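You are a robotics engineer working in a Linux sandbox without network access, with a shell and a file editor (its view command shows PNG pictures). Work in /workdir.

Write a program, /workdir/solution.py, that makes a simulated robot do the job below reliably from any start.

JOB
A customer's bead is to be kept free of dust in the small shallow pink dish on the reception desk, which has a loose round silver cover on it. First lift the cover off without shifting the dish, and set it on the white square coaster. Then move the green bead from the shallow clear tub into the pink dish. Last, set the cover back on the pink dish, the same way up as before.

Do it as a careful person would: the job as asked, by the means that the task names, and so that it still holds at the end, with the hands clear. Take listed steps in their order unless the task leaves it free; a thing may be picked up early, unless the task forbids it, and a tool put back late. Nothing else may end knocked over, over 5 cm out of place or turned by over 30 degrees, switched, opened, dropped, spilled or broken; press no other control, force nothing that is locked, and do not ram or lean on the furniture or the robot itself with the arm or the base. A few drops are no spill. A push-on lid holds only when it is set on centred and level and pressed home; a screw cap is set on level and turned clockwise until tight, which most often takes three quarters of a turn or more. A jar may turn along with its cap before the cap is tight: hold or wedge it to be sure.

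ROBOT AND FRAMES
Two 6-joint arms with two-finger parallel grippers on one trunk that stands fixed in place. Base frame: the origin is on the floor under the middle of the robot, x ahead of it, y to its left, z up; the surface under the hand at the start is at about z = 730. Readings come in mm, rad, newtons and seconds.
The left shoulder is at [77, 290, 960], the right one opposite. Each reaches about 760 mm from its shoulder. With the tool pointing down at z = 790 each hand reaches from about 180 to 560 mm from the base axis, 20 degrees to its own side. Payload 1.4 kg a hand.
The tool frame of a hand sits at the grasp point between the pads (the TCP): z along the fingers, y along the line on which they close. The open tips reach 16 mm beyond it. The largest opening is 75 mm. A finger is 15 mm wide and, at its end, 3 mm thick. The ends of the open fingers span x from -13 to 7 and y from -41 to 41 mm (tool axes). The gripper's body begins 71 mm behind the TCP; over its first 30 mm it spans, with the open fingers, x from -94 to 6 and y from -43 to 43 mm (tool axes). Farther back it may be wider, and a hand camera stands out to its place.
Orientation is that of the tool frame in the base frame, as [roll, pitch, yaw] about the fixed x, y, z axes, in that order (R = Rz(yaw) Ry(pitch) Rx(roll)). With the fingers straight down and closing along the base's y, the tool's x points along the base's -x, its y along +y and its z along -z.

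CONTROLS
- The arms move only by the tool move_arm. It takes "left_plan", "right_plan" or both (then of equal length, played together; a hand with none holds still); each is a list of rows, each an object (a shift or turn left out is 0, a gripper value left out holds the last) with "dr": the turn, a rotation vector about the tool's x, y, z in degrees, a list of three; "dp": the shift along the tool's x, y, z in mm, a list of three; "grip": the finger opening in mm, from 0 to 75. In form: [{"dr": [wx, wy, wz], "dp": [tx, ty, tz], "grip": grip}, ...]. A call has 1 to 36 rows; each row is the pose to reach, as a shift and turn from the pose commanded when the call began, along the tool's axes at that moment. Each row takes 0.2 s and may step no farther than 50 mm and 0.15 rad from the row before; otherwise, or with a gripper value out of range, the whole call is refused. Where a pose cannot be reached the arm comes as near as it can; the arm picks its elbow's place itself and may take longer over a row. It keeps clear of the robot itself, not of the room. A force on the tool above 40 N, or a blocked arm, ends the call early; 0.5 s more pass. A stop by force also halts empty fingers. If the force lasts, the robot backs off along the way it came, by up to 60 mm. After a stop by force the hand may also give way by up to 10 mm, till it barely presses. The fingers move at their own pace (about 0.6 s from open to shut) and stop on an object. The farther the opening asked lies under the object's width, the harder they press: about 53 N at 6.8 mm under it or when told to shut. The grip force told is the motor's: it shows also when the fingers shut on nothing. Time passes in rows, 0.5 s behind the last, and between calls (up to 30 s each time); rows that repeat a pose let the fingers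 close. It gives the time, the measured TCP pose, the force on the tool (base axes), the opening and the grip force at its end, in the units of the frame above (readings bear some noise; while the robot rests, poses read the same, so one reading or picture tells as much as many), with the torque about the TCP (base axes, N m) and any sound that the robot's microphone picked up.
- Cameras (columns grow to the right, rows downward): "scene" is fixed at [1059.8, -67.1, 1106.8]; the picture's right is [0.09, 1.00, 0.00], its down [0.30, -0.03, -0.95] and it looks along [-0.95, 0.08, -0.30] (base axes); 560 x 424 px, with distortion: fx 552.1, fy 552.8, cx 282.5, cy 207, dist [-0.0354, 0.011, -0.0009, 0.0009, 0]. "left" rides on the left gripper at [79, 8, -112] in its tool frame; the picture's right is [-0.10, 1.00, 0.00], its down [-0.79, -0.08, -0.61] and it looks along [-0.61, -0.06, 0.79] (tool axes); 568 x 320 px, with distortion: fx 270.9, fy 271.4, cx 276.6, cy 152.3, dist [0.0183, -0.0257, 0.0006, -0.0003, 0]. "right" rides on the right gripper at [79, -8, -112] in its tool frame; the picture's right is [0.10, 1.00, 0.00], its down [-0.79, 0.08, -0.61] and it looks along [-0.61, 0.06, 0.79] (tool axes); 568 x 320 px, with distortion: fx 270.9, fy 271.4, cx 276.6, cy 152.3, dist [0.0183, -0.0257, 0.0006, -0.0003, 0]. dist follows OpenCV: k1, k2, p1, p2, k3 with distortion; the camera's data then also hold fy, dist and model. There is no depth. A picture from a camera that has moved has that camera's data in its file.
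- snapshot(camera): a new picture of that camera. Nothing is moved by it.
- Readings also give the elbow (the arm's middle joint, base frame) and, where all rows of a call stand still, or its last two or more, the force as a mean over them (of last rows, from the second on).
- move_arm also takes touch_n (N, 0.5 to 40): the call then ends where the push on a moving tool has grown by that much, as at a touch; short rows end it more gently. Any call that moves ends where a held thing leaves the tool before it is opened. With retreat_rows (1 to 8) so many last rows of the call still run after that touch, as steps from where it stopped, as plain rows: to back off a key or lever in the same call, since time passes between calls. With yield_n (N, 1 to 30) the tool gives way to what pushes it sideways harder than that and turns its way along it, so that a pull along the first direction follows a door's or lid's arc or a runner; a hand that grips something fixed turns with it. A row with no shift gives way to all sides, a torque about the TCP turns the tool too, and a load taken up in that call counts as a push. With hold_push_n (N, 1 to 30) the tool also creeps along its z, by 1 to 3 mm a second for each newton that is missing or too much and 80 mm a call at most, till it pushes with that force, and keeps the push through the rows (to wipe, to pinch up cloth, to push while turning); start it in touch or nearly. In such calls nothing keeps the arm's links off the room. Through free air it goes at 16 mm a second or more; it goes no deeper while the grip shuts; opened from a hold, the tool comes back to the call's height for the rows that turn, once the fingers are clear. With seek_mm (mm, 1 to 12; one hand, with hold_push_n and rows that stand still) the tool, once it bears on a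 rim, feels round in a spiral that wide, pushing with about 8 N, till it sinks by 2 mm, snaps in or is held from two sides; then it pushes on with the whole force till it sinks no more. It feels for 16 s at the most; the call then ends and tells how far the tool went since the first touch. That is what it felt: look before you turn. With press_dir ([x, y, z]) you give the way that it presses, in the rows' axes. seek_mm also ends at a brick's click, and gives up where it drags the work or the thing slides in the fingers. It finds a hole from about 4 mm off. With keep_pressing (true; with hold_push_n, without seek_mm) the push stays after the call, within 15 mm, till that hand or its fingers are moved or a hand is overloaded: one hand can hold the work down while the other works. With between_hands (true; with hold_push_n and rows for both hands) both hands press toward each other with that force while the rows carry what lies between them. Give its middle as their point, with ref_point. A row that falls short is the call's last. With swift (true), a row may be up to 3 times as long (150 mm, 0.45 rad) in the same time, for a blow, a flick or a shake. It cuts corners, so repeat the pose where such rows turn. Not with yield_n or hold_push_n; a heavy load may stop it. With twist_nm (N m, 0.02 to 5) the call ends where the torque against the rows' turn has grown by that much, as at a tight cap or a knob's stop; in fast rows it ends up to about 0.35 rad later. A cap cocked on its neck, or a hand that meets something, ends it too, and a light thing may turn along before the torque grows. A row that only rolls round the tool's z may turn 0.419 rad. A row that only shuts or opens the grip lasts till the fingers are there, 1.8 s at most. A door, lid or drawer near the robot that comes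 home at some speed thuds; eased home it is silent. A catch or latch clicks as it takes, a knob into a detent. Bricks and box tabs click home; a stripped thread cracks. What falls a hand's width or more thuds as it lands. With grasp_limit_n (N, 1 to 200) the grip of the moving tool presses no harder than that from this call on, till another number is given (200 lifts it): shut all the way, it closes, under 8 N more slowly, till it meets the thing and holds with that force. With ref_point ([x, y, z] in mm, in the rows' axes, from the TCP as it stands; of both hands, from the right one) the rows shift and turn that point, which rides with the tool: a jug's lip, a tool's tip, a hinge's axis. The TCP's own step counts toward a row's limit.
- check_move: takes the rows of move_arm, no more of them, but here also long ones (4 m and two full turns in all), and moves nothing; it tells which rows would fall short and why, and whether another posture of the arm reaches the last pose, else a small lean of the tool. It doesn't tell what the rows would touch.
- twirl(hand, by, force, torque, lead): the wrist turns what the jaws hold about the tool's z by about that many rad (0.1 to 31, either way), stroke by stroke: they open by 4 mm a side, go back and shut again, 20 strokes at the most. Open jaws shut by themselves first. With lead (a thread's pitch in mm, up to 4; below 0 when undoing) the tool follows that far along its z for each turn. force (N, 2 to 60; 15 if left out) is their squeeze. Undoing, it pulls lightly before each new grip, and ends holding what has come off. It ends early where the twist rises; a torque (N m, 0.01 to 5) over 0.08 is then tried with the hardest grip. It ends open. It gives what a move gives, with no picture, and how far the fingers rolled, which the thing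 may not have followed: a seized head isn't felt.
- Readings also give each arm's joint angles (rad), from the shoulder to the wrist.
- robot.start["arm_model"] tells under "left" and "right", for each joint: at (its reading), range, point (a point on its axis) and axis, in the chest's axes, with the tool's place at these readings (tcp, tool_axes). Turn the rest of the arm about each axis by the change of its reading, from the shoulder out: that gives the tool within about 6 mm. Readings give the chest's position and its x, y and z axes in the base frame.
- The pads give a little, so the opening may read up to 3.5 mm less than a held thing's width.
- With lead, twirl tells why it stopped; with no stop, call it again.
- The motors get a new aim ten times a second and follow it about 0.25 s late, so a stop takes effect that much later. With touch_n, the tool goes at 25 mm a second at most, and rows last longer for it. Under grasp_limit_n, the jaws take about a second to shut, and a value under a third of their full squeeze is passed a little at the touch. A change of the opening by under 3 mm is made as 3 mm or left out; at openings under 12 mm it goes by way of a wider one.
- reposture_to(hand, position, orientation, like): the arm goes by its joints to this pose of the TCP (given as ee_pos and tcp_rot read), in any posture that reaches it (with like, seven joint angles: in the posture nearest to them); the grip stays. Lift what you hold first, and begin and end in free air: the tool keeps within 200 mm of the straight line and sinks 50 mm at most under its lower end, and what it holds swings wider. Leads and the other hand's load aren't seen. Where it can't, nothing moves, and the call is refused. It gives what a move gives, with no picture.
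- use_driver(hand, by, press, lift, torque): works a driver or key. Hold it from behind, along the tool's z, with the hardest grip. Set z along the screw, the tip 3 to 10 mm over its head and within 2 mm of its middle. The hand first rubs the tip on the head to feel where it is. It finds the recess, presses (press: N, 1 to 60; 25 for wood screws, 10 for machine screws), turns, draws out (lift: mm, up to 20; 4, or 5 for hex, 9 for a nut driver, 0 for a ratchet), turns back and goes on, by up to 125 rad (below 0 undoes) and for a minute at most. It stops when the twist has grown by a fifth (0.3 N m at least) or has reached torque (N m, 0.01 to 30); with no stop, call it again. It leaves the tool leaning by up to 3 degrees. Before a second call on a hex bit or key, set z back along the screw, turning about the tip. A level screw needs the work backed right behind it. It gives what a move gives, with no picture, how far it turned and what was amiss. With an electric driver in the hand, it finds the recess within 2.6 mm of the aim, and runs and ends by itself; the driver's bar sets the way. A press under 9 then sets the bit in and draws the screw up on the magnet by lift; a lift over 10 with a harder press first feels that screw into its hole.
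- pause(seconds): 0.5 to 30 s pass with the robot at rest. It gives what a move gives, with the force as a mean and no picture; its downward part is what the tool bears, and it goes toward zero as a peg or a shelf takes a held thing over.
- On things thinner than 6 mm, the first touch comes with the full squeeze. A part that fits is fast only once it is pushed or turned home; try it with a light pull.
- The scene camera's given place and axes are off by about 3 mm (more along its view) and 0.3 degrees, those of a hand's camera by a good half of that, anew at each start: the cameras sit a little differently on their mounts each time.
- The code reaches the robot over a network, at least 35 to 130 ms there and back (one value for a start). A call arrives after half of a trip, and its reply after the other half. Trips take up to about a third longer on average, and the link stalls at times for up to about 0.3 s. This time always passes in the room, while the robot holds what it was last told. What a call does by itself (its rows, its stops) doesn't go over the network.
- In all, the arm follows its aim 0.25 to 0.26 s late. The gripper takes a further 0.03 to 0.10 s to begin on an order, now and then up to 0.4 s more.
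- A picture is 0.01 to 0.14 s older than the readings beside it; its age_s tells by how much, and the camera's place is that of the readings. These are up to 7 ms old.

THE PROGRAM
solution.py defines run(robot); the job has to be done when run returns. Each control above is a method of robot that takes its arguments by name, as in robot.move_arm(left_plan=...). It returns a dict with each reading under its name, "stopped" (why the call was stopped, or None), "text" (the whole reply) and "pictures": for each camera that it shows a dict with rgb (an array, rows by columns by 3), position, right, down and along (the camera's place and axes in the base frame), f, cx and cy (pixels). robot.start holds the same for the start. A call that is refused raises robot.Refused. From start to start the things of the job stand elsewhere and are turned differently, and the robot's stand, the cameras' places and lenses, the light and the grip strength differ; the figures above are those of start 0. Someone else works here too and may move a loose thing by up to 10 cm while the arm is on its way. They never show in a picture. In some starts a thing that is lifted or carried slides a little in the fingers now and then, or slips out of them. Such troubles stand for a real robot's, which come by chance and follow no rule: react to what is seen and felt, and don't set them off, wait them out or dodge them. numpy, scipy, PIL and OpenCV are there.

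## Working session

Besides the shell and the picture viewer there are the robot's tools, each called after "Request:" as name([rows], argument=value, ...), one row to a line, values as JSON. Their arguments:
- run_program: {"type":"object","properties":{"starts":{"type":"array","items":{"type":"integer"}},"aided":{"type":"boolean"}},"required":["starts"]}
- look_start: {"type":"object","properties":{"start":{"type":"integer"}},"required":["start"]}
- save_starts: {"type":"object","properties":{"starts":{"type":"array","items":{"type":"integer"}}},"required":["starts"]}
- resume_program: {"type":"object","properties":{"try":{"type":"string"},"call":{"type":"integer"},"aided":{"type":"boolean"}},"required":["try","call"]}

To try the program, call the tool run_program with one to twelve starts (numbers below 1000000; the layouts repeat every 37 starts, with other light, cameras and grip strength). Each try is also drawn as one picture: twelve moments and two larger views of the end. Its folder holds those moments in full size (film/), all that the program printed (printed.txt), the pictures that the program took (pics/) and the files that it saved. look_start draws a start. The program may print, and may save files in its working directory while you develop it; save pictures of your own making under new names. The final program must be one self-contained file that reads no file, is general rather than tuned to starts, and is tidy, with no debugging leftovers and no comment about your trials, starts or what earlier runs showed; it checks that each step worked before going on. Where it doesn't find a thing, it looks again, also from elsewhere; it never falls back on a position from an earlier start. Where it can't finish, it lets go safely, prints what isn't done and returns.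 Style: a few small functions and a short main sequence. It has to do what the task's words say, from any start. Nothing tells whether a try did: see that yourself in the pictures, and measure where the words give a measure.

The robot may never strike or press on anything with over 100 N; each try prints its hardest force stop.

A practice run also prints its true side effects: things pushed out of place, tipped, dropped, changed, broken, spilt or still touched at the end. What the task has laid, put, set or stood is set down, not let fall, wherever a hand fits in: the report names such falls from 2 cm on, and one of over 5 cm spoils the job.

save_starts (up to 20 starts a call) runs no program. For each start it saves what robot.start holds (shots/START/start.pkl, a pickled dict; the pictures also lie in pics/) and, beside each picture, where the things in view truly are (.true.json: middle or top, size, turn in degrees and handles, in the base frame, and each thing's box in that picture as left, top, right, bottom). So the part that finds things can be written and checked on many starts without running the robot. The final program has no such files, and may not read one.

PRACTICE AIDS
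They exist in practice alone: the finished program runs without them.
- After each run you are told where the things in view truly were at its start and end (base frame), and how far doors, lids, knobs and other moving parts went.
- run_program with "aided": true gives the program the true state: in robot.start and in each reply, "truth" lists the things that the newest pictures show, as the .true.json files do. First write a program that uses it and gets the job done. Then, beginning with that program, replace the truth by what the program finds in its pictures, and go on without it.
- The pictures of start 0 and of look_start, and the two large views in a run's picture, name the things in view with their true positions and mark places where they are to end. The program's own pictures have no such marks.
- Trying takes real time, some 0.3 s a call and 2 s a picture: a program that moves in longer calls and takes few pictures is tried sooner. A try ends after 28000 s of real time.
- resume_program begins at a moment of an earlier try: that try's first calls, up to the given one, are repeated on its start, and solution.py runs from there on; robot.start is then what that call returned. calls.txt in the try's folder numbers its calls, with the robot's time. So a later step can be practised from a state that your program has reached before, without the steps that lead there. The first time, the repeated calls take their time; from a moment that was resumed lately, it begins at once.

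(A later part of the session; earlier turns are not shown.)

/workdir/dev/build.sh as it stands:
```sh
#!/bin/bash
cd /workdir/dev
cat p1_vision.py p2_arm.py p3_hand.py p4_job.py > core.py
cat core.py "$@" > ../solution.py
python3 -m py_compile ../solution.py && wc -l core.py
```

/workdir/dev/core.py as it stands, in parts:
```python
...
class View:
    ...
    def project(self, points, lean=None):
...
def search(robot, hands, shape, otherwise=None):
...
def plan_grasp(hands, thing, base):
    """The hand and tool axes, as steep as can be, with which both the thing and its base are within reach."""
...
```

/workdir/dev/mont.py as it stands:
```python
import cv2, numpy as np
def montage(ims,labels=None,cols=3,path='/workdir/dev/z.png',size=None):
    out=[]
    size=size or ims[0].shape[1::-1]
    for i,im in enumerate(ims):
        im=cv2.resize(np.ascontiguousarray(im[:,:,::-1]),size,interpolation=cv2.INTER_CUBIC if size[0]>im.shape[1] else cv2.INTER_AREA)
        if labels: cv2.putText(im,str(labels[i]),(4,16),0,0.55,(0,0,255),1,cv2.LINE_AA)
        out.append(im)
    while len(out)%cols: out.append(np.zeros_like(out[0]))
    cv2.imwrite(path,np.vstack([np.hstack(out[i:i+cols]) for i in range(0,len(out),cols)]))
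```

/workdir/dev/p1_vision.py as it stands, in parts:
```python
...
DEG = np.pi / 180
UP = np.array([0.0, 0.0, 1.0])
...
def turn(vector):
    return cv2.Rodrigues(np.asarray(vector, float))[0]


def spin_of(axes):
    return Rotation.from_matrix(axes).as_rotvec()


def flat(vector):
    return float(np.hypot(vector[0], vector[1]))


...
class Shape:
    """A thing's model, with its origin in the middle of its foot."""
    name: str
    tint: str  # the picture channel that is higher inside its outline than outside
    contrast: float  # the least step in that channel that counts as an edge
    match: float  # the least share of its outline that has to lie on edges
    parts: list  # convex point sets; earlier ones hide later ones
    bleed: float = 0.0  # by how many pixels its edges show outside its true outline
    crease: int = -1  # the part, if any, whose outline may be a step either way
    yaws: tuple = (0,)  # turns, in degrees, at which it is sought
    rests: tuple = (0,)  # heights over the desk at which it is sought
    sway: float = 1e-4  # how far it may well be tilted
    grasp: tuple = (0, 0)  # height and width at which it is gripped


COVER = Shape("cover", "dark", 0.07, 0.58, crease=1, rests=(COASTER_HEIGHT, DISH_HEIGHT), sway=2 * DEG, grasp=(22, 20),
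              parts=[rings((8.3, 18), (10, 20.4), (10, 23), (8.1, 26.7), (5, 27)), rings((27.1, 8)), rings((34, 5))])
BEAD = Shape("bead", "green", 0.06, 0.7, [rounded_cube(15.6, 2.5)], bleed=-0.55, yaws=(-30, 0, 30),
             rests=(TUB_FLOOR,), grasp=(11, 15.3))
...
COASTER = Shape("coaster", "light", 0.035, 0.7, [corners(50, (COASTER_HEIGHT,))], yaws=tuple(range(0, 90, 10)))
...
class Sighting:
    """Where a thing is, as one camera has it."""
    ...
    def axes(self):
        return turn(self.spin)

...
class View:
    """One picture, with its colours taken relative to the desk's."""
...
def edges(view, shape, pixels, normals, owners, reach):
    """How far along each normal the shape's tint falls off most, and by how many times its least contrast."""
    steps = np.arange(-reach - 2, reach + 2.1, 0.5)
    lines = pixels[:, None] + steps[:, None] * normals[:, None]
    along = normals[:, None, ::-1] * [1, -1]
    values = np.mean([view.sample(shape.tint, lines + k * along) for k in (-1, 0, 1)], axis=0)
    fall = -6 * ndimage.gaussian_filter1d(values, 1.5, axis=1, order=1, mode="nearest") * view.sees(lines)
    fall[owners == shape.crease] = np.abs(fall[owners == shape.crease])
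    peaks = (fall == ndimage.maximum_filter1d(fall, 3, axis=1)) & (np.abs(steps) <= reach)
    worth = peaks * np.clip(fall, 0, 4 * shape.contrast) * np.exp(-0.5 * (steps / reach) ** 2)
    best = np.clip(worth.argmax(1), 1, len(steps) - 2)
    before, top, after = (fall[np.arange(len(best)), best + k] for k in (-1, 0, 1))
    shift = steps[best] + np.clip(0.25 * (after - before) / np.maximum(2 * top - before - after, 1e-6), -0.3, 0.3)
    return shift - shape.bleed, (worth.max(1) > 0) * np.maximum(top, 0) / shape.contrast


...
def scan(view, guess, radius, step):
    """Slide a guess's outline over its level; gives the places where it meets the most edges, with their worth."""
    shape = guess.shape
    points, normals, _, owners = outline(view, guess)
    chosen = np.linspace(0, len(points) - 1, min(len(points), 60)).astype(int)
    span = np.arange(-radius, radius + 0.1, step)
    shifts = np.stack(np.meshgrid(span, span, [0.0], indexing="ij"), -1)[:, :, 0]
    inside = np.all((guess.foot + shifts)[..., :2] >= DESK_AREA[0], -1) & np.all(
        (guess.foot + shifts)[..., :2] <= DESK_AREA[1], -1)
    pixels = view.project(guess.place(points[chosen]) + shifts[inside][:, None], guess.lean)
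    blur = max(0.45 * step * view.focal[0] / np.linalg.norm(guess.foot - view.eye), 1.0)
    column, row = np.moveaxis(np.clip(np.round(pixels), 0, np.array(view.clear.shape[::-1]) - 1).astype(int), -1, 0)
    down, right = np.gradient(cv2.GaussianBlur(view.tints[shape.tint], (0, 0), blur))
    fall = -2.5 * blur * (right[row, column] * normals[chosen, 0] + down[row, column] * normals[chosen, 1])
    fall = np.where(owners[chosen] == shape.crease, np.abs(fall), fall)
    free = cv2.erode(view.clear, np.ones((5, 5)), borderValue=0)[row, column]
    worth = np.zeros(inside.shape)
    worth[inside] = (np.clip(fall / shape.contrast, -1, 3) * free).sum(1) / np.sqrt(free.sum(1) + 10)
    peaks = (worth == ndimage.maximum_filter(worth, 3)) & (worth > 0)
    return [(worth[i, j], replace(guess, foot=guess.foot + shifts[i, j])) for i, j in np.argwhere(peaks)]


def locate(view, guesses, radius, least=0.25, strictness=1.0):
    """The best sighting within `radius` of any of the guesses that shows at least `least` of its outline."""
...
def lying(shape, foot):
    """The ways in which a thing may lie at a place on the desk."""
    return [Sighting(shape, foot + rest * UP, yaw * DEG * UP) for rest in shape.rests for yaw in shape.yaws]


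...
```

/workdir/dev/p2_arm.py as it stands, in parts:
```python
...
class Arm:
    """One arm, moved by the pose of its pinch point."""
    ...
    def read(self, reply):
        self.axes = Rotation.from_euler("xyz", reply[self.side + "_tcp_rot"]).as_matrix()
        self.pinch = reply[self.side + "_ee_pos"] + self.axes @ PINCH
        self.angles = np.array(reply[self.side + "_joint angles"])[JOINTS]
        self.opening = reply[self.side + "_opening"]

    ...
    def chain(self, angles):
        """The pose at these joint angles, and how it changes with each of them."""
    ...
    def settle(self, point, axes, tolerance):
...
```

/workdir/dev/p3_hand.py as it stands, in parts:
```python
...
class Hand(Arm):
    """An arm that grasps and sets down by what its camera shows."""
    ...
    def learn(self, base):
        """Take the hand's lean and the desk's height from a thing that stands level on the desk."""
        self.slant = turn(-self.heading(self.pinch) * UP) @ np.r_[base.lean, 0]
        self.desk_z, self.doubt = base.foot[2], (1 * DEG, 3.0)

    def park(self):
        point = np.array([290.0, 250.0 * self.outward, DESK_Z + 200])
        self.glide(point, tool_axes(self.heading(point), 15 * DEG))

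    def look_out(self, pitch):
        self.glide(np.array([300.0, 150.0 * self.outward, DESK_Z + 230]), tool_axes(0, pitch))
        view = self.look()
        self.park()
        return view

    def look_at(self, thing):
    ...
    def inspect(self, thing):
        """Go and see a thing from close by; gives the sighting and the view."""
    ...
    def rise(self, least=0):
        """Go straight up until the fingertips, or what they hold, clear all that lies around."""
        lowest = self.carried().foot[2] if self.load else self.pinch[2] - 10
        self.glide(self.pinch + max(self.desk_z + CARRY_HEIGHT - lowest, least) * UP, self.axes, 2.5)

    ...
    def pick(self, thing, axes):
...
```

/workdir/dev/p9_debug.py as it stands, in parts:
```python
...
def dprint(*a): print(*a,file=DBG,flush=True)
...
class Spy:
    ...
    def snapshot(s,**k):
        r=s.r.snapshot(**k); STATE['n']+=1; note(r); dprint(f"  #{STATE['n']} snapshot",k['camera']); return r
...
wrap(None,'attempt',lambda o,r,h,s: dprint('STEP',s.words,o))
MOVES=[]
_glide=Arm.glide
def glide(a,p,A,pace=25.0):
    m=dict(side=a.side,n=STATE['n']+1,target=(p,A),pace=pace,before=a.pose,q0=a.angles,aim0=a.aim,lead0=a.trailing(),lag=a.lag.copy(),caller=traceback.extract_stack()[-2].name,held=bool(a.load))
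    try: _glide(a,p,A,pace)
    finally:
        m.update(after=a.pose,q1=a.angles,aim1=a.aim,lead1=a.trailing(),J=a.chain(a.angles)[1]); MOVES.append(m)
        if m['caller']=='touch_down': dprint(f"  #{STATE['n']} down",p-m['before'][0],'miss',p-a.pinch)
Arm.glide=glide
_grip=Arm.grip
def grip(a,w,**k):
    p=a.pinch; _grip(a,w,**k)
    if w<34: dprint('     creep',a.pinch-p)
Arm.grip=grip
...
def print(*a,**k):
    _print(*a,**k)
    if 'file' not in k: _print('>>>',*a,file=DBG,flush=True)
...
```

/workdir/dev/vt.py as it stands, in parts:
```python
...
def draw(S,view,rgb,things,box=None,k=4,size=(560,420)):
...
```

```bash
cd /workdir/dev; python3 - <<'E'
p='/workdir/dev/p9_debug.py'; s=open(p).read()
a=s.index('MOVES=[]'); b=s.index('_grip=Arm.grip')
s=s[:a]+'''MOVES=[]
_follow=Arm.follow
def follow(a,path):
    st=[f.name for f in traceback.extract_stack()]
    kind='nudge' if 'nudge' in st else 'glide'
    caller=[n for n in st if n not in('follow','nudge','glide','g')][-1]
    m=dict(side=a.side,n=STATE['n']+1,target=a.chain(path[-1])[0],kind=kind,before=a.pose,q0=a.angles,lag=a.lag.copy(),caller=caller,held=bool(a.load))
    try: _follow(a,path)
    finally:
        m.update(after=a.pose,q1=a.angles); MOVES.append(m)
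        if caller=='touch_down': dprint(f"  #{STATE['n']} down",m['target'][0]-m['before'][0],'miss',m['target'][0]-a.pinch)
Arm.follow=follow
'''+s[b:]
open(p,'w').write(s)
E
cat > x_drop.py <<'E'

def _run(robot):
    rng=np.random.default_rng(int(abs(robot.start['left_ee_pos'][0])*100))
    hands=[Hand(robot,s) for s in('left','right')]
    for h in hands: h.park()
    base=search(robot,hands,COASTER); thing=search(robot,hands,COVER)
    hand=plan_grasp(hands,thing,base)[0]
    base,view=hand.inspect(base); hand.learn(base)
    thing,_=hand.inspect(thing)
    hand.pick(thing,plan_grasp([hand],thing,base)[1])
    way=(base.foot-thing.foot)*[1,1,0]; way/=flat(way); d=rng.uniform(34,58)
    hand.settle(hand.pinch+d*way,hand.axes,2)
    try: hand.grip(40)
    except Trouble as e: print(e)
    hand.load=None; hand.rise(30); hand.park()
    View(robot.snapshot(camera='scene')['pictures']['scene'])
    print('drop at',d,way,TRUTH['cover'],TRUTH['dish'])
    for h in hands: h.look_out(30*DEG)
    for h in hands:
        try: h.look_at(Sighting(COVER,TRUTH['cover'][:3]))
        except Trouble as e: print(e)
        h.park()
E
./build.sh p9_debug.py x_drop.py
```

```text
742 core.py
```

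Request:
run_program(starts=[0,2,4,9,12,18,27,33], aided=true)

```text
start 0: the program ran to its end; ended at 73 s after 37 calls; force stops 0; side effects: sink drain plug tipped; picture: runs/013_start0/film.png
truly, at the start (base frame, mm): plug middle [450.0, -10.0, 766.0], turned -90.0 degrees; blank coaster middle [391.0, 181.0, 732.0], turned 66.0 degrees; letter bead middle [490.0, -180.0, 742.0], turned -90.0 degrees; resin mould middle [450.0, -10.0, 741.0], turned -90.0 degrees; lidded tub middle [494.0, -184.0, 749.0], turned -90.0 degrees; price stand middle [520.0, -323.0, 880.0], turned -178.0 degrees; lid middle [659.0, -234.0, 993.0], turned -90.0 degrees; water bottle middle [659.0, -234.0, 864.0], turned -90.0 degrees; drink flask lid middle [712.0, 207.0, 878.0], turned -90.0 degrees; mobile phone middle [686.0, -83.0, 734.0], turned 10.0 degrees; craft case lid middle [498.0, 469.0, 791.0], turned to -0.0 degrees (shut 0.0, open 115.0)
truly, at the end (base frame, mm): plug middle [427.0, 24.0, 761.0], turned -105.0 degrees; blank coaster middle [391.0, 181.0, 732.0], turned 66.0 degrees; letter bead middle [490.0, -180.0, 742.0], turned -90.0 degrees; resin mould middle [450.0, -11.0, 741.0], turned -89.0 degrees; price stand middle [520.0, -323.0, 880.0], turned -178.0 degrees; lidded tub middle [494.0, -184.0, 749.0], turned -90.0 degrees; craft case lid middle [498.0, 469.0, 791.0], turned to -0.0 degrees (shut 0.0, open 115.0); craft case middle [498.0, 469.0, 755.0], turned -58.0 degrees; lid middle [659.0, -234.0, 993.0], turned -90.0 degrees; water bottle middle [659.0, -234.0, 864.0], turned -90.0 degrees; drink flask lid middle [712.0, 207.0, 878.0], turned -90.0 degrees
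truly, parts that move: craft case lid turns from 0 (shut) to 115 (open) degrees: -0 at the start, -0 to -0 on the way, -0 at the end
drop at 44.903211909220786 [-0.3  1.  -0. ] [ 427.   24.  720. -105.   40.] [450. -11. 730. -89.   0.]

start 2: the program ran to its end; ended at 73 s after 37 calls; force stops 0; side effects: none; picture: runs/013_start2/film.png
truly, at the start (base frame, mm): plug middle [500.0, 40.0, 766.0], turned -90.0 degrees; blank coaster middle [378.0, 244.0, 732.0], turned 180.0 degrees; letter bead middle [540.0, -130.0, 742.0], turned -90.0 degrees; resin mould middle [500.0, 40.0, 741.0], turned -90.0 degrees; lidded tub middle [544.0, -134.0, 749.0], turned -90.0 degrees; price stand middle [570.0, -273.0, 880.0], turned -178.0 degrees; block frame middle [400.0, -437.0, 1120.0], turned -98.0 degrees
truly, at the end (base frame, mm): plug middle [470.0, 70.0, 760.0], turned -103.0 degrees; blank coaster middle [378.0, 244.0, 732.0], turned 180.0 degrees; letter bead middle [540.0, -130.0, 742.0], turned -90.0 degrees; resin mould middle [501.0, 39.0, 741.0], turned -90.0 degrees; block frame middle [400.0, -437.0, 1120.0], turned -98.0 degrees; price stand middle [570.0, -273.0, 880.0], turned -178.0 degrees; lidded tub middle [544.0, -134.0, 749.0], turned -90.0 degrees; craft case lid middle [548.0, 519.0, 791.0], turned to -0.0 degrees (shut 0.0, open 115.0); craft case middle [548.0, 519.0, 755.0], turned -58.0 degrees; water bottle middle [709.0, -184.0, 864.0], turned -90.0 degrees
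truly, parts that move: craft case lid turns from 0 (shut) to 115 (open) degrees: -0 at the start, -0 to -0 on the way, -0 at the end
drop at 39.57150848388753 [-0.5  0.9 -0. ] [ 470.   70.  721. -103.   36.] [501.  39. 730. -90.   0.]

start 4: the program ran to its end; ended at 79 s after 41 calls; force stops 0; side effects: sink drain plug tipped; picture: runs/013_start4/film.png
truly, at the start (base frame, mm): plug middle [450.0, -10.0, 766.0], turned -90.0 degrees; blank coaster middle [344.0, 102.0, 732.0], turned -91.0 degrees; letter bead middle [490.0, -180.0, 742.0], turned -90.0 degrees; resin mould middle [450.0, -10.0, 741.0], turned -90.0 degrees; lidded tub middle [494.0, -184.0, 749.0], turned -90.0 degrees; price stand middle [520.0, -323.0, 880.0], turned -178.0 degrees; lid middle [659.0, -234.0, 993.0], turned -90.0 degrees; water bottle middle [659.0, -234.0, 864.0], turned -90.0 degrees; block frame middle [350.0, -487.0, 1120.0], turned -98.0 degrees; mobile phone middle [686.0, -83.0, 734.0], turned 10.0 degrees; drink flask lid middle [712.0, 207.0, 878.0], turned -90.0 degrees; craft case lid middle [498.0, 469.0, 791.0], turned to -0.0 degrees (shut 0.0, open 115.0)
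truly, at the end (base frame, mm): plug middle [423.0, 20.0, 761.0], turned -96.0 degrees; blank coaster middle [344.0, 102.0, 732.0], turned -91.0 degrees; letter bead middle [490.0, -180.0, 742.0], turned -90.0 degrees; resin mould middle [450.0, -11.0, 741.0], turned -89.0 degrees; price stand middle [520.0, -323.0, 880.0], turned -178.0 degrees; lidded tub middle [494.0, -184.0, 749.0], turned -90.0 degrees; block frame middle [350.0, -487.0, 1120.0], turned -98.0 degrees; craft case lid middle [498.0, 469.0, 791.0], turned to -0.0 degrees (shut 0.0, open 115.0); craft case middle [498.0, 469.0, 755.0], turned -58.0 degrees; lid middle [659.0, -234.0, 993.0], turned -90.0 degrees; water bottle middle [659.0, -234.0, 864.0], turned -90.0 degrees; drink flask lid middle [712.0, 207.0, 878.0], turned -90.0 degrees
truly, parts that move: craft case lid turns from 0 (shut) to 115 (open) degrees: -0 at the start, -0 to -0 on the way, -0 at the end
drop at 42.67448271532411 [-0.7  0.7 -0. ] [423.  20. 721. -96.  37.] [450. -11. 730. -89.   0.]

start 9: the program ran to its end; ended at 85 s after 42 calls; force stops 0; side effects: sink drain plug tipped; picture: runs/013_start9/film.png
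truly, at the start (base frame, mm): plug middle [550.0, -10.0, 766.0], turned -90.0 degrees; blank coaster middle [565.0, 134.0, 732.0], turned 37.0 degrees; letter bead middle [590.0, -180.0, 742.0], turned -90.0 degrees; resin mould middle [550.0, -10.0, 741.0], turned -90.0 degrees; lidded tub middle [594.0, -184.0, 749.0], turned -90.0 degrees; price stand middle [620.0, -323.0, 880.0], turned -178.0 degrees; lid middle [759.0, -234.0, 993.0], turned -90.0 degrees; water bottle middle [759.0, -234.0, 864.0], turned -90.0 degrees
truly, at the end (base frame, mm): plug middle [543.0, 28.0, 763.0], turned -111.0 degrees; blank coaster middle [565.0, 134.0, 732.0], turned 37.0 degrees; letter bead middle [590.0, -180.0, 742.0], turned -90.0 degrees; resin mould middle [550.0, -11.0, 741.0], turned -90.0 degrees; price stand middle [620.0, -323.0, 880.0], turned -178.0 degrees; lidded tub middle [594.0, -184.0, 749.0], turned -90.0 degrees; craft case lid middle [598.0, 469.0, 791.0], turned to -0.0 degrees (shut 0.0, open 115.0); craft case middle [598.0, 469.0, 755.0], turned -58.0 degrees
truly, parts that move: craft case lid turns from 0 (shut) to 115 (open) degrees: -0 at the start, -0 to -0 on the way, -0 at the end
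drop at 35.93402091546778 [ 0.1  1.  -0. ] [ 543.   28.  722. -111.   42.] [550. -11. 730. -90.   0.]

start 12: the program ran to its end; ended at 77 s after 38 calls; force stops 0; side effects: sink drain plug tipped; picture: runs/013_start12/film.png
truly, at the start (base frame, mm): plug middle [500.0, -10.0, 766.0], turned -90.0 degrees; blank coaster middle [598.0, 156.0, 732.0], turned -39.0 degrees; letter bead middle [540.0, -180.0, 742.0], turned -90.0 degrees; resin mould middle [500.0, -10.0, 741.0], turned -90.0 degrees; lidded tub middle [544.0, -184.0, 749.0], turned -90.0 degrees; price stand middle [570.0, -323.0, 880.0], turned -178.0 degrees; block frame middle [400.0, -487.0, 1120.0], turned -98.0 degrees; lid middle [709.0, -234.0, 993.0], turned -90.0 degrees; water bottle middle [709.0, -234.0, 864.0], turned -90.0 degrees
truly, at the end (base frame, mm): plug middle [523.0, 24.0, 761.0], turned -78.0 degrees; blank coaster middle [598.0, 156.0, 732.0], turned -39.0 degrees; letter bead middle [540.0, -180.0, 742.0], turned -90.0 degrees; resin mould middle [500.0, -11.0, 741.0], turned -91.0 degrees; price stand middle [570.0, -323.0, 880.0], turned -178.0 degrees; block frame middle [400.0, -487.0, 1120.0], turned -98.0 degrees; lidded tub middle [544.0, -184.0, 749.0], turned -90.0 degrees; craft case lid middle [548.0, 469.0, 791.0], turned to -0.0 degrees (shut 0.0, open 115.0); craft case middle [548.0, 469.0, 755.0], turned -58.0 degrees; lid middle [709.0, -234.0, 993.0], turned -90.0 degrees; water bottle middle [709.0, -234.0, 864.0], turned -90.0 degrees
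truly, parts that move: craft case lid turns from 0 (shut) to 115 (open) degrees: -0 at the start, -0 to -0 on the way, -0 at the end
drop at 38.976027493890555 [ 0.5  0.9 -0. ] [523.  24. 720. -78.  39.] [500. -11. 730. -91.   0.]

start 18: the program ran to its end; ended at 77 s after 41 calls; force stops 0; side effects: none; picture: runs/013_start18/film.png
truly, at the start (base frame, mm): plug middle [450.0, -10.0, 766.0], turned -90.0 degrees; blank coaster middle [318.0, 105.0, 732.0], turned -156.0 degrees; letter bead middle [490.0, -180.0, 742.0], turned -90.0 degrees; resin mould middle [450.0, -10.0, 741.0], turned -90.0 degrees; lidded tub middle [494.0, -183.0, 749.0], turned -90.0 degrees; price stand middle [520.0, -323.0, 880.0], turned -178.0 degrees; block frame middle [350.0, -486.0, 1120.0], turned -98.0 degrees; drink flask lid middle [712.0, 208.0, 878.0], turned -90.0 degrees; drink flask middle [712.0, 208.0, 793.0], turned -90.0 degrees; craft case lid middle [498.0, 470.0, 791.0], turned to -0.0 degrees (shut 0.0, open 115.0)
truly, at the end (base frame, mm): plug middle [415.0, 18.0, 758.0], turned -93.0 degrees; blank coaster middle [318.0, 105.0, 732.0], turned -156.0 degrees; letter bead middle [490.0, -180.0, 742.0], turned -90.0 degrees; resin mould middle [452.0, -13.0, 741.0], turned -89.0 degrees; price stand middle [520.0, -323.0, 880.0], turned -178.0 degrees; lidded tub middle [494.0, -183.0, 749.0], turned -90.0 degrees; block frame middle [350.0, -486.0, 1120.0], turned -98.0 degrees; craft case lid middle [498.0, 470.0, 791.0], turned to -0.0 degrees (shut 0.0, open 115.0); craft case middle [498.0, 470.0, 755.0], turned -58.0 degrees; water bottle middle [659.0, -234.0, 864.0], turned -90.0 degrees; drink flask lid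 middle [712.0, 208.0, 878.0], turned -90.0 degrees
truly, parts that move: craft case lid turns from 0 (shut) to 115 (open) degrees: -0 at the start, -0 to -0 on the way, -0 at the end
drop at 43.5112897119341 [-0.8  0.6 -0. ] [415.  18. 722. -93.  30.] [452. -13. 730. -89.   0.]

start 27: the program ran to its end; ended at 74 s after 35 calls; force stops 0; side effects: none; picture: runs/013_start27/film.png
truly, at the start (base frame, mm): plug middle [450.0, -60.0, 766.0], turned -90.0 degrees; blank coaster middle [552.0, -16.0, 732.0], turned 171.0 degrees; letter bead middle [490.0, -230.0, 742.0], turned -90.0 degrees; resin mould middle [450.0, -60.0, 741.0], turned -90.0 degrees; lidded tub middle [494.0, -234.0, 749.0], turned -90.0 degrees; price stand middle [520.0, -373.0, 880.0], turned -178.0 degrees; lid middle [659.0, -284.0, 993.0], turned -90.0 degrees; craft case lid middle [498.0, 419.0, 791.0], turned to -0.0 degrees (shut 0.0, open 115.0); block frame middle [350.0, -537.0, 1120.0], turned -98.0 degrees; drink flask lid middle [712.0, 157.0, 878.0], turned -90.0 degrees; water bottle middle [659.0, -284.0, 864.0], turned -90.0 degrees; craft case middle [498.0, 419.0, 755.0], turned -58.0 degrees; drink flask middle [712.0, 157.0, 793.0], turned -90.0 degrees
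truly, at the end (base frame, mm): plug middle [493.0, -42.0, 760.0], turned -86.0 degrees; blank coaster middle [554.0, -15.0, 732.0], turned 170.0 degrees; letter bead middle [490.0, -230.0, 742.0], turned -90.0 degrees; resin mould middle [449.0, -61.0, 741.0], turned -90.0 degrees; price stand middle [520.0, -373.0, 880.0], turned -178.0 degrees; lidded tub middle [494.0, -234.0, 749.0], turned -90.0 degrees; craft case lid middle [498.0, 419.0, 791.0], turned to -0.0 degrees (shut 0.0, open 115.0); craft case middle [498.0, 419.0, 755.0], turned -58.0 degrees; block frame middle [350.0, -537.0, 1120.0], turned -98.0 degrees; lid middle [659.0, -284.0, 993.0], turned -90.0 degrees; water bottle middle [659.0, -284.0, 864.0], turned -90.0 degrees; drink flask lid middle [712.0, 157.0, 878.0], turned -90.0 degrees
truly, parts that move: craft case lid turns from 0 (shut) to 115 (open) degrees: -0 at the start, -0 to -0 on the way, -0 at the end
drop at 50.39346336489968 [ 0.9  0.4 -0. ] [493. -42. 730. -86.  23.] [449. -61. 730. -90.   0.]

start 33: the program ran to its end; ended at 78 s after 40 calls; force stops 0; side effects: none; picture: runs/013_start33/film.png
truly, at the start (base frame, mm): plug middle [450.0, -10.0, 766.0], turned -90.0 degrees; blank coaster middle [362.0, 138.0, 732.0], turned 92.0 degrees; letter bead middle [490.0, -180.0, 742.0], turned -90.0 degrees; resin mould middle [450.0, -10.0, 741.0], turned -90.0 degrees; lidded tub middle [494.0, -184.0, 749.0], turned -90.0 degrees; price stand middle [520.0, -323.0, 880.0], turned -178.0 degrees; drink flask lid middle [712.0, 207.0, 878.0], turned -90.0 degrees; craft case lid middle [498.0, 469.0, 791.0], turned to -0.0 degrees (shut 0.0, open 115.0); lid middle [659.0, -234.0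, 993.0], turned -90.0 degrees; drink flask middle [712.0, 207.0, 793.0], turned -90.0 degrees; block frame middle [350.0, -487.0, 1120.0], turned -98.0 degrees; water bottle middle [659.0, -234.0, 864.0], turned -90.0 degrees; craft case middle [498.0, 469.0, 755.0], turned -58.0 degrees; mobile phone middle [686.0, -83.0, 734.0], turned 10.0 degrees
truly, at the end (base frame, mm): plug middle [424.0, 23.0, 757.0], turned -98.0 degrees; blank coaster middle [362.0, 138.0, 732.0], turned 92.0 degrees; letter bead middle [490.0, -180.0, 742.0], turned -90.0 degrees; resin mould middle [454.0, -17.0, 741.0], turned -90.0 degrees; price stand middle [520.0, -323.0, 880.0], turned -178.0 degrees; lidded tub middle [494.0, -184.0, 749.0], turned -90.0 degrees; block frame middle [350.0, -487.0, 1120.0], turned -98.0 degrees; craft case lid middle [498.0, 469.0, 791.0], turned to -0.0 degrees (shut 0.0, open 115.0); craft case middle [498.0, 469.0, 755.0], turned -58.0 degrees; lid middle [659.0, -234.0, 993.0], turned -90.0 degrees; water bottle middle [659.0, -234.0, 864.0], turned -90.0 degrees; drink flask lid middle [712.0, 207.0, 878.0], turned -90.0 degrees
truly, parts that move: craft case lid turns from 0 (shut) to 115 (open) degrees: -0 at the start, -0 to -0 on the way, -0 at the end
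drop at 47.601547530479785 [-0.5  0.9 -0. ] [424.  23. 723. -98.  28.] [454. -17. 730. -90.   0.]
```

```bash
cd /workdir/dev; cat vt.py; cat > t17.py <<'E'
import pickle,glob,numpy as np,cv2
from core import *
from mont import montage
ims=[];labs=[]
for f in sorted(glob.glob('../runs/013_*/log.pkl')):
    L=pickle.load(open(f,'rb'))[-5:]
    for e in L:
        v=View(e['pic'],*e['args']); c=e['truth']['cover'][:3].copy(); c[2]=752
        u=v.project(c); d=np.linalg.norm(c-v.eye); r=int(62*v.focal[0]/d)
        im=cv2.getRectSubPix(np.ascontiguousarray(e['pic']['rgb']),(2*r,2*r),tuple(map(float,u)))
        ims.append(im); labs.append(f.split('/')[2][9:]+' #%d'%e['n'])
montage(ims,labs,cols=10,size=(190,190))
E
python3 t17.py
```

```text
import pickle,sys,numpy as np,cv2
from mont import montage
np.set_printoptions(precision=1,suppress=True,linewidth=200)
def draw(S,view,rgb,things,box=None,k=4,size=(560,420)):
    if box is None:
        px=np.vstack([view.project(t.place(np.vstack(t.shape.parts)),t.lean) for t in things]); c=(px.min(0)+px.max(0))/2
        w=max(np.ptp(px[:,0]),np.ptp(px[:,1])*size[0]/size[1])*1.25+8
        box=(c[0]-w/2,c[1]-w/2*size[1]/size[0],w)
    k=size[0]/box[2]
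    M=np.array([[k,0,-k*box[0]],[0,k,-k*box[1]]])
    im=rgb.copy(); im[view.clear==0]=(im[view.clear==0]*.8+[0,0,50]).astype(np.uint8)
    im=cv2.warpAffine(im,M,size,flags=cv2.INTER_CUBIC)
    for t in things:
        p,n,s,_=S.outline(view,t); q=view.project(t.place(p),t.lean)
        for a,ok in zip((q-box[:2])*k,s): cv2.circle(im,(int(round(a[0])),int(round(a[1]))),1,(255,0,0) if ok else (0,160,255),-1)
    return im
```

View /workdir/dev/z.png

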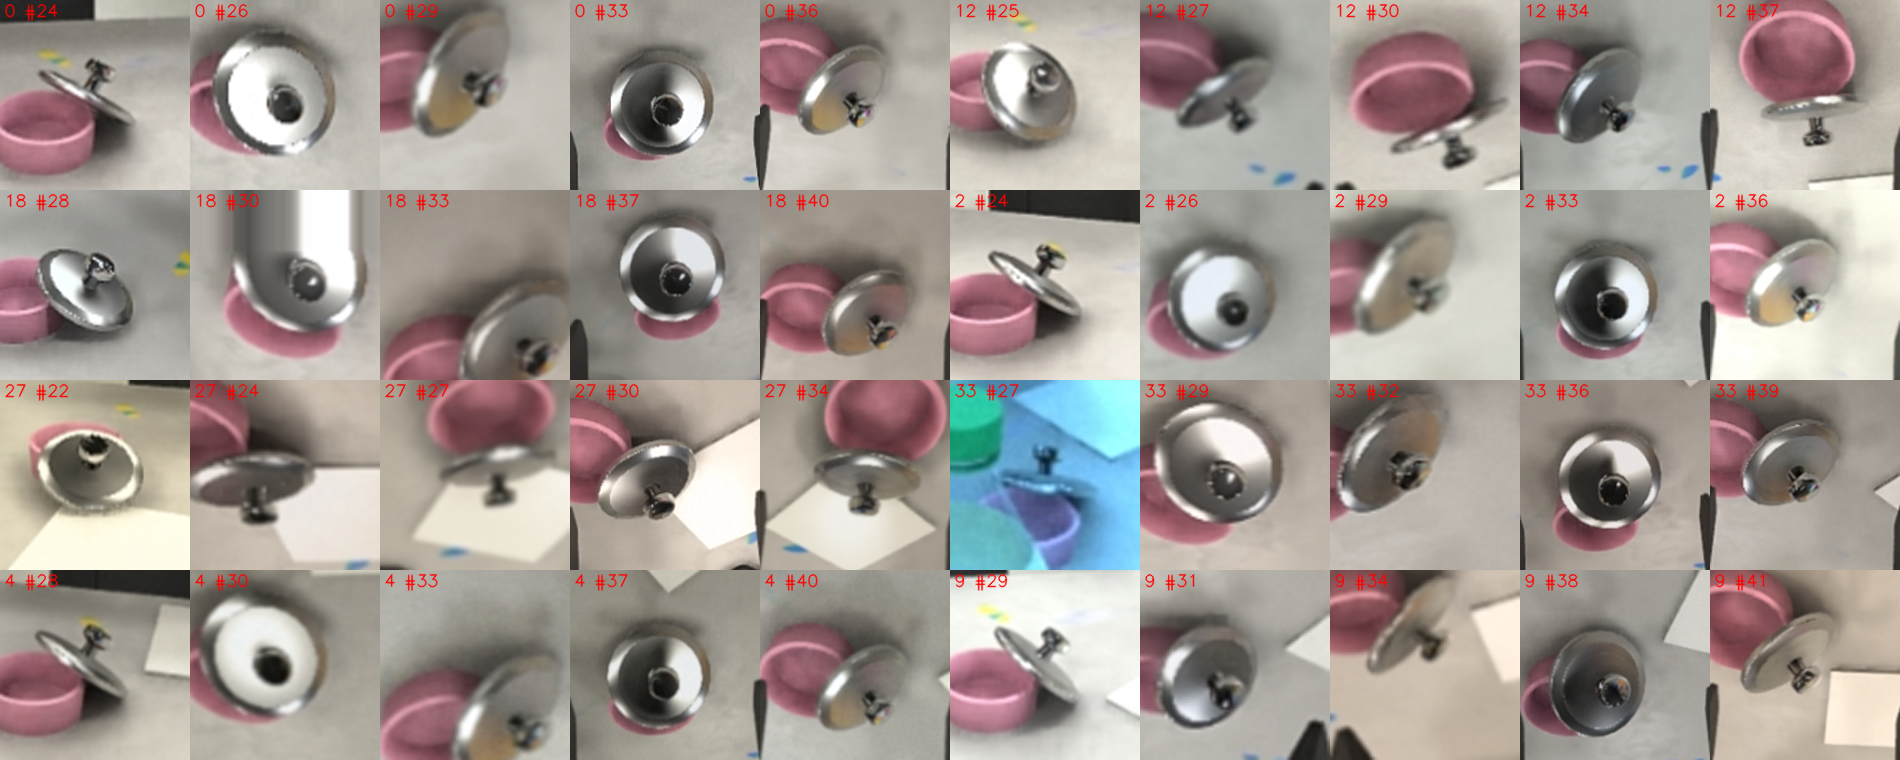

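```bash
cd /workdir/dev; python3 - <<'E'
p='/workdir/dev/p1_vision.py'; s=open(p).read()
s=s.replace('''    crease: int = -1  # the part, if any, whose outline may be a step either way
    yaws: tuple = (0,)  # turns, in degrees, at which it is sought
    rests: tuple = (0,)  # heights over the desk at which it is sought
    sway: float = 1e-4  # how far it may well be tilted
''','''    shiny: tuple = ()  # the parts whose outline may be a step either way
    rests: tuple = (0,)  # heights over the desk at which it is sought
    yaws: tuple = (0,)  # turns at which it is sought, in degrees
    tilts: tuple = (0,)  # and tilts
    sway: float = 1e-4  # how far it may well be tilted besides
''')
s=s.replace('crease=1,','shiny=(1,),')
s=s.replace('''    fall[owners == shape.crease] = np.abs(fall[owners == shape.crease])
''','''    fall = np.where(np.isin(owners, shape.shiny)[:, None], np.abs(fall), fall)
''')
s=s.replace('np.where(owners[chosen] == shape.crease, np.abs(fall), fall)','np.where(np.isin(owners[chosen], shape.shiny), np.abs(fall), fall)')
s=s.replace('''    return [Sighting(shape, foot + rest * UP, yaw * DEG * UP) for rest in shape.rests for yaw in shape.yaws]
''','''    return [Sighting(shape, foot + rest * UP, spin_of(turn(yaw * DEG * UP) @ turn([0, tilt * DEG, 0])))
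            for rest, yaw, tilt in product(shape.rests, shape.yaws, shape.tilts)]
''')
s=s.replace('''BEAD = Shape(''','''LEANING_COVER = replace(COVER, match=0.6, shiny=(1, 2), rests=(19,), yaws=tuple(range(0, 360, 20)), tilts=(22, 38),
                        sway=8 * DEG)
BEAD = Shape(''',1)
open(p,'w').write(s)
E
./build.sh; cat > t18.py <<'E'
import pickle,glob,time,sys,numpy as np,cv2
import core as S
from core import *
from vt import draw
from mont import montage
from multiprocessing import Pool
CZ={0:761,2:760,4:761,9:763,12:761,18:758,27:760,33:757}
def job(a):
    st,k=a
    e=pickle.load(open(f'../runs/013_start{st}/log.pkl','rb'))[-5:][k]
    t=e['truth']['cover']; w=(t[:3]-e['truth']['dish'][:3])*[1,1,0]; w/=flat(w); n=np.cos(t[4]*DEG)*UP+np.sin(t[4]*DEG)*w
    foot=np.r_[t[:2],CZ[st]]-13.5*n
    v=View(e['pic'],*e['args']); v.clear=np.unpackbits(e['clear'])[:v.clear.size].reshape(v.clear.shape)
    t0=time.time(); out=[]
    for shape in(COVER,LEANING_COVER):
        f=locate(v,lying(shape,np.r_[foot[:2]+[8,-5],v.desk_z]),42,least=0.6)
        out.append(f)
    txt=f'{st:2d} {k} t{time.time()-t0:.1f} foot z {foot[2]:.0f} '
    for f in out:
        txt+=' | none'.ljust(62) if f is None else (' | m%.2f sc%.2f err %s ang %.0f'%(f.match,f.score,f.handle-foot-22*n,np.arccos(f.axes[:,2]@n)/DEG)).ljust(62)
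    f=out[1] or Sighting(COVER,foot,np.cross(UP,n))
    return txt,draw(S,v,e['pic']['rgb'],[f],size=(190,190))
if __name__=='__main__':
    R=Pool(4).map(job,[(st,k) for st in CZ for k in range(5)])
    for t,_ in R: print(t)
    montage([im for _,im in R],[t[:4] for t,_ in R],cols=10)
E
nproc; python3 t18.py
```

```text
746 core.py
2
 0 0 t2.5 foot z 751  | none                                                        | m0.84 sc1.10 err [ 5.  -1.8  0.2] ang 4                    
 0 1 t2.4 foot z 751  | none                                                        | m0.90 sc1.26 err [ 2.3 -3.6 -5.6] ang 3                    
 0 2 t3.1 foot z 751  | none                                                        | m0.66 sc0.81 err [-1.9  3.2 -4.2] ang 7                    
 0 3 t2.7 foot z 751  | none                                                        | m0.84 sc1.13 err [ 2.2 -2.9 -2.3] ang 2                    
 0 4 t3.3 foot z 751  | none                                                        | m0.61 sc0.74 err [-0.7 -0.5 -1.7] ang 4                    
 2 0 t2.2 foot z 749  | none                                                        | m0.89 sc1.19 err [-3.6 -1.6  0.2] ang 3                    
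 2 1 t2.5 foot z 749  | none                                                        | m0.79 sc1.09 err [ 9.3 -6.1 -0.5] ang 3                    
 2 2 t3.1 foot z 749  | none                                                        | m0.63 sc0.77 err [10.9  3.8 -1.3] ang 1                    
 2 3 t2.4 foot z 749  | none                                                        | m0.78 sc1.06 err [ 2.6 -5.5  0.6] ang 3                    
 2 4 t3.8 foot z 749  | none                                                        | none                                                       
 4 0 t2.4 foot z 750  | none                                                        | m0.84 sc1.09 err [-2.  -4.2 -0.7] ang 1                    
 4 1 t2.2 foot z 750  | none                                                        | m0.84 sc1.14 err [-1.7 -9.2 -4.5] ang 2                    
 4 2 t3.1 foot z 750  | none                                                        | m0.61 sc0.72 err [ 3.9 14.3  3.6] ang 1                    
 4 3 t2.5 foot z 750  | none                                                        | m0.75 sc1.00 err [ 2.1 -4.7 -0.9] ang 3                    
 4 4 t3.5 foot z 750  | none                                                        | none                                                       
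 9 0 t2.3 foot z 753  | none                                                        | m0.72 sc0.93 err [-2.2 -2.1 -2.2] ang 4                    
 9 1 t2.1 foot z 753  | none                                                        | m0.66 sc0.86 err [-0.  -9.7  0.1] ang 2                    
 9 2 t3.2 foot z 753  | none                                                        | m0.62 sc0.79 err [-12.6  -3.   -5.4] ang 4                 
 9 3 t2.3 foot z 753  | none                                                        | m0.74 sc0.98 err [ 2.  -8.6  0. ] ang 5                    
 9 4 t3.4 foot z 753  | none                                                        | m0.82 sc1.11 err [-21.7  62.3 -10.1] ang 42                
12 0 t2.3 foot z 751  | none                                                        | m0.77 sc1.04 err [-4.3 -5.5 -2.6] ang 4                    
12 1 t2.0 foot z 751  | none                                                        | m0.75 sc0.95 err [ 1.9 -0.8 -2.2] ang 2                    
12 2 t3.0 foot z 751  | none                                                        | m0.89 sc1.12 err [28.6 28.4 -0.6] ang 3                    
12 3 t2.4 foot z 751  | none                                                        | m0.66 sc0.84 err [ 2.8 -5.5 -1.8] ang 3                    
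12 4 t3.4 foot z 751  | none                                                        | m0.77 sc0.93 err [ 5.3 13.6  2.2] ang 3                    
18 0 t2.3 foot z 746  | none                                                        | m0.76 sc0.97 err [ 1.2 -0.7  1.7] ang 1                    
18 1 t2.3 foot z 746  | none                                                        | m0.75 sc0.88 err [ 1.   8.4 -7.4] ang 1                    
18 2 t3.0 foot z 746  | none                                                        | none                                                       
18 3 t2.5 foot z 746  | none                                                        | m0.83 sc1.12 err [ 0.3  8.5 -7.6] ang 2                    
18 4 t3.5 foot z 746  | none                                                        | none                                                       
27 0 t2.2 foot z 748  | none                                                        | m0.76 sc1.04 err [-3.4 -3.   1.3] ang 1                    
27 1 t3.0 foot z 748  | none                                                        | m0.77 sc0.99 err [  0.6 -13.    1.6] ang 4                 
27 2 t2.2 foot z 748  | none                                                        | m0.81 sc1.02 err [-3.3 13.9  3.4] ang 2                    
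27 3 t3.4 foot z 748  | none                                                        | m0.77 sc1.01 err [  0.8 -10.6   2.8] ang 3                 
27 4 t2.5 foot z 748  | none                                                        | m0.71 sc0.87 err [0.3 9.2 1.9] ang 2                       
33 0 t2.1 foot z 745  | none                                                        | m0.77 sc1.01 err [ 8.2 -5.5  4.5] ang 3                    
33 1 t2.0 foot z 745  | none                                                        | m0.83 sc1.13 err [-2.2 -5.6  0.7] ang 1                    
33 2 t1.5 foot z 745  | none                                                        | m0.66 sc0.82 err [11.6 -5.9 -0.7] ang 7                    
33 3 t1.2 foot z 745  | none                                                        | m0.80 sc1.10 err [ 1.8 -4.4  0.3] ang 1                    
33 4 t2.3 foot z 745  | none                                                        | m0.65 sc0.79 err [ 2.1 -0.5 -1.9] ang 2                    
```

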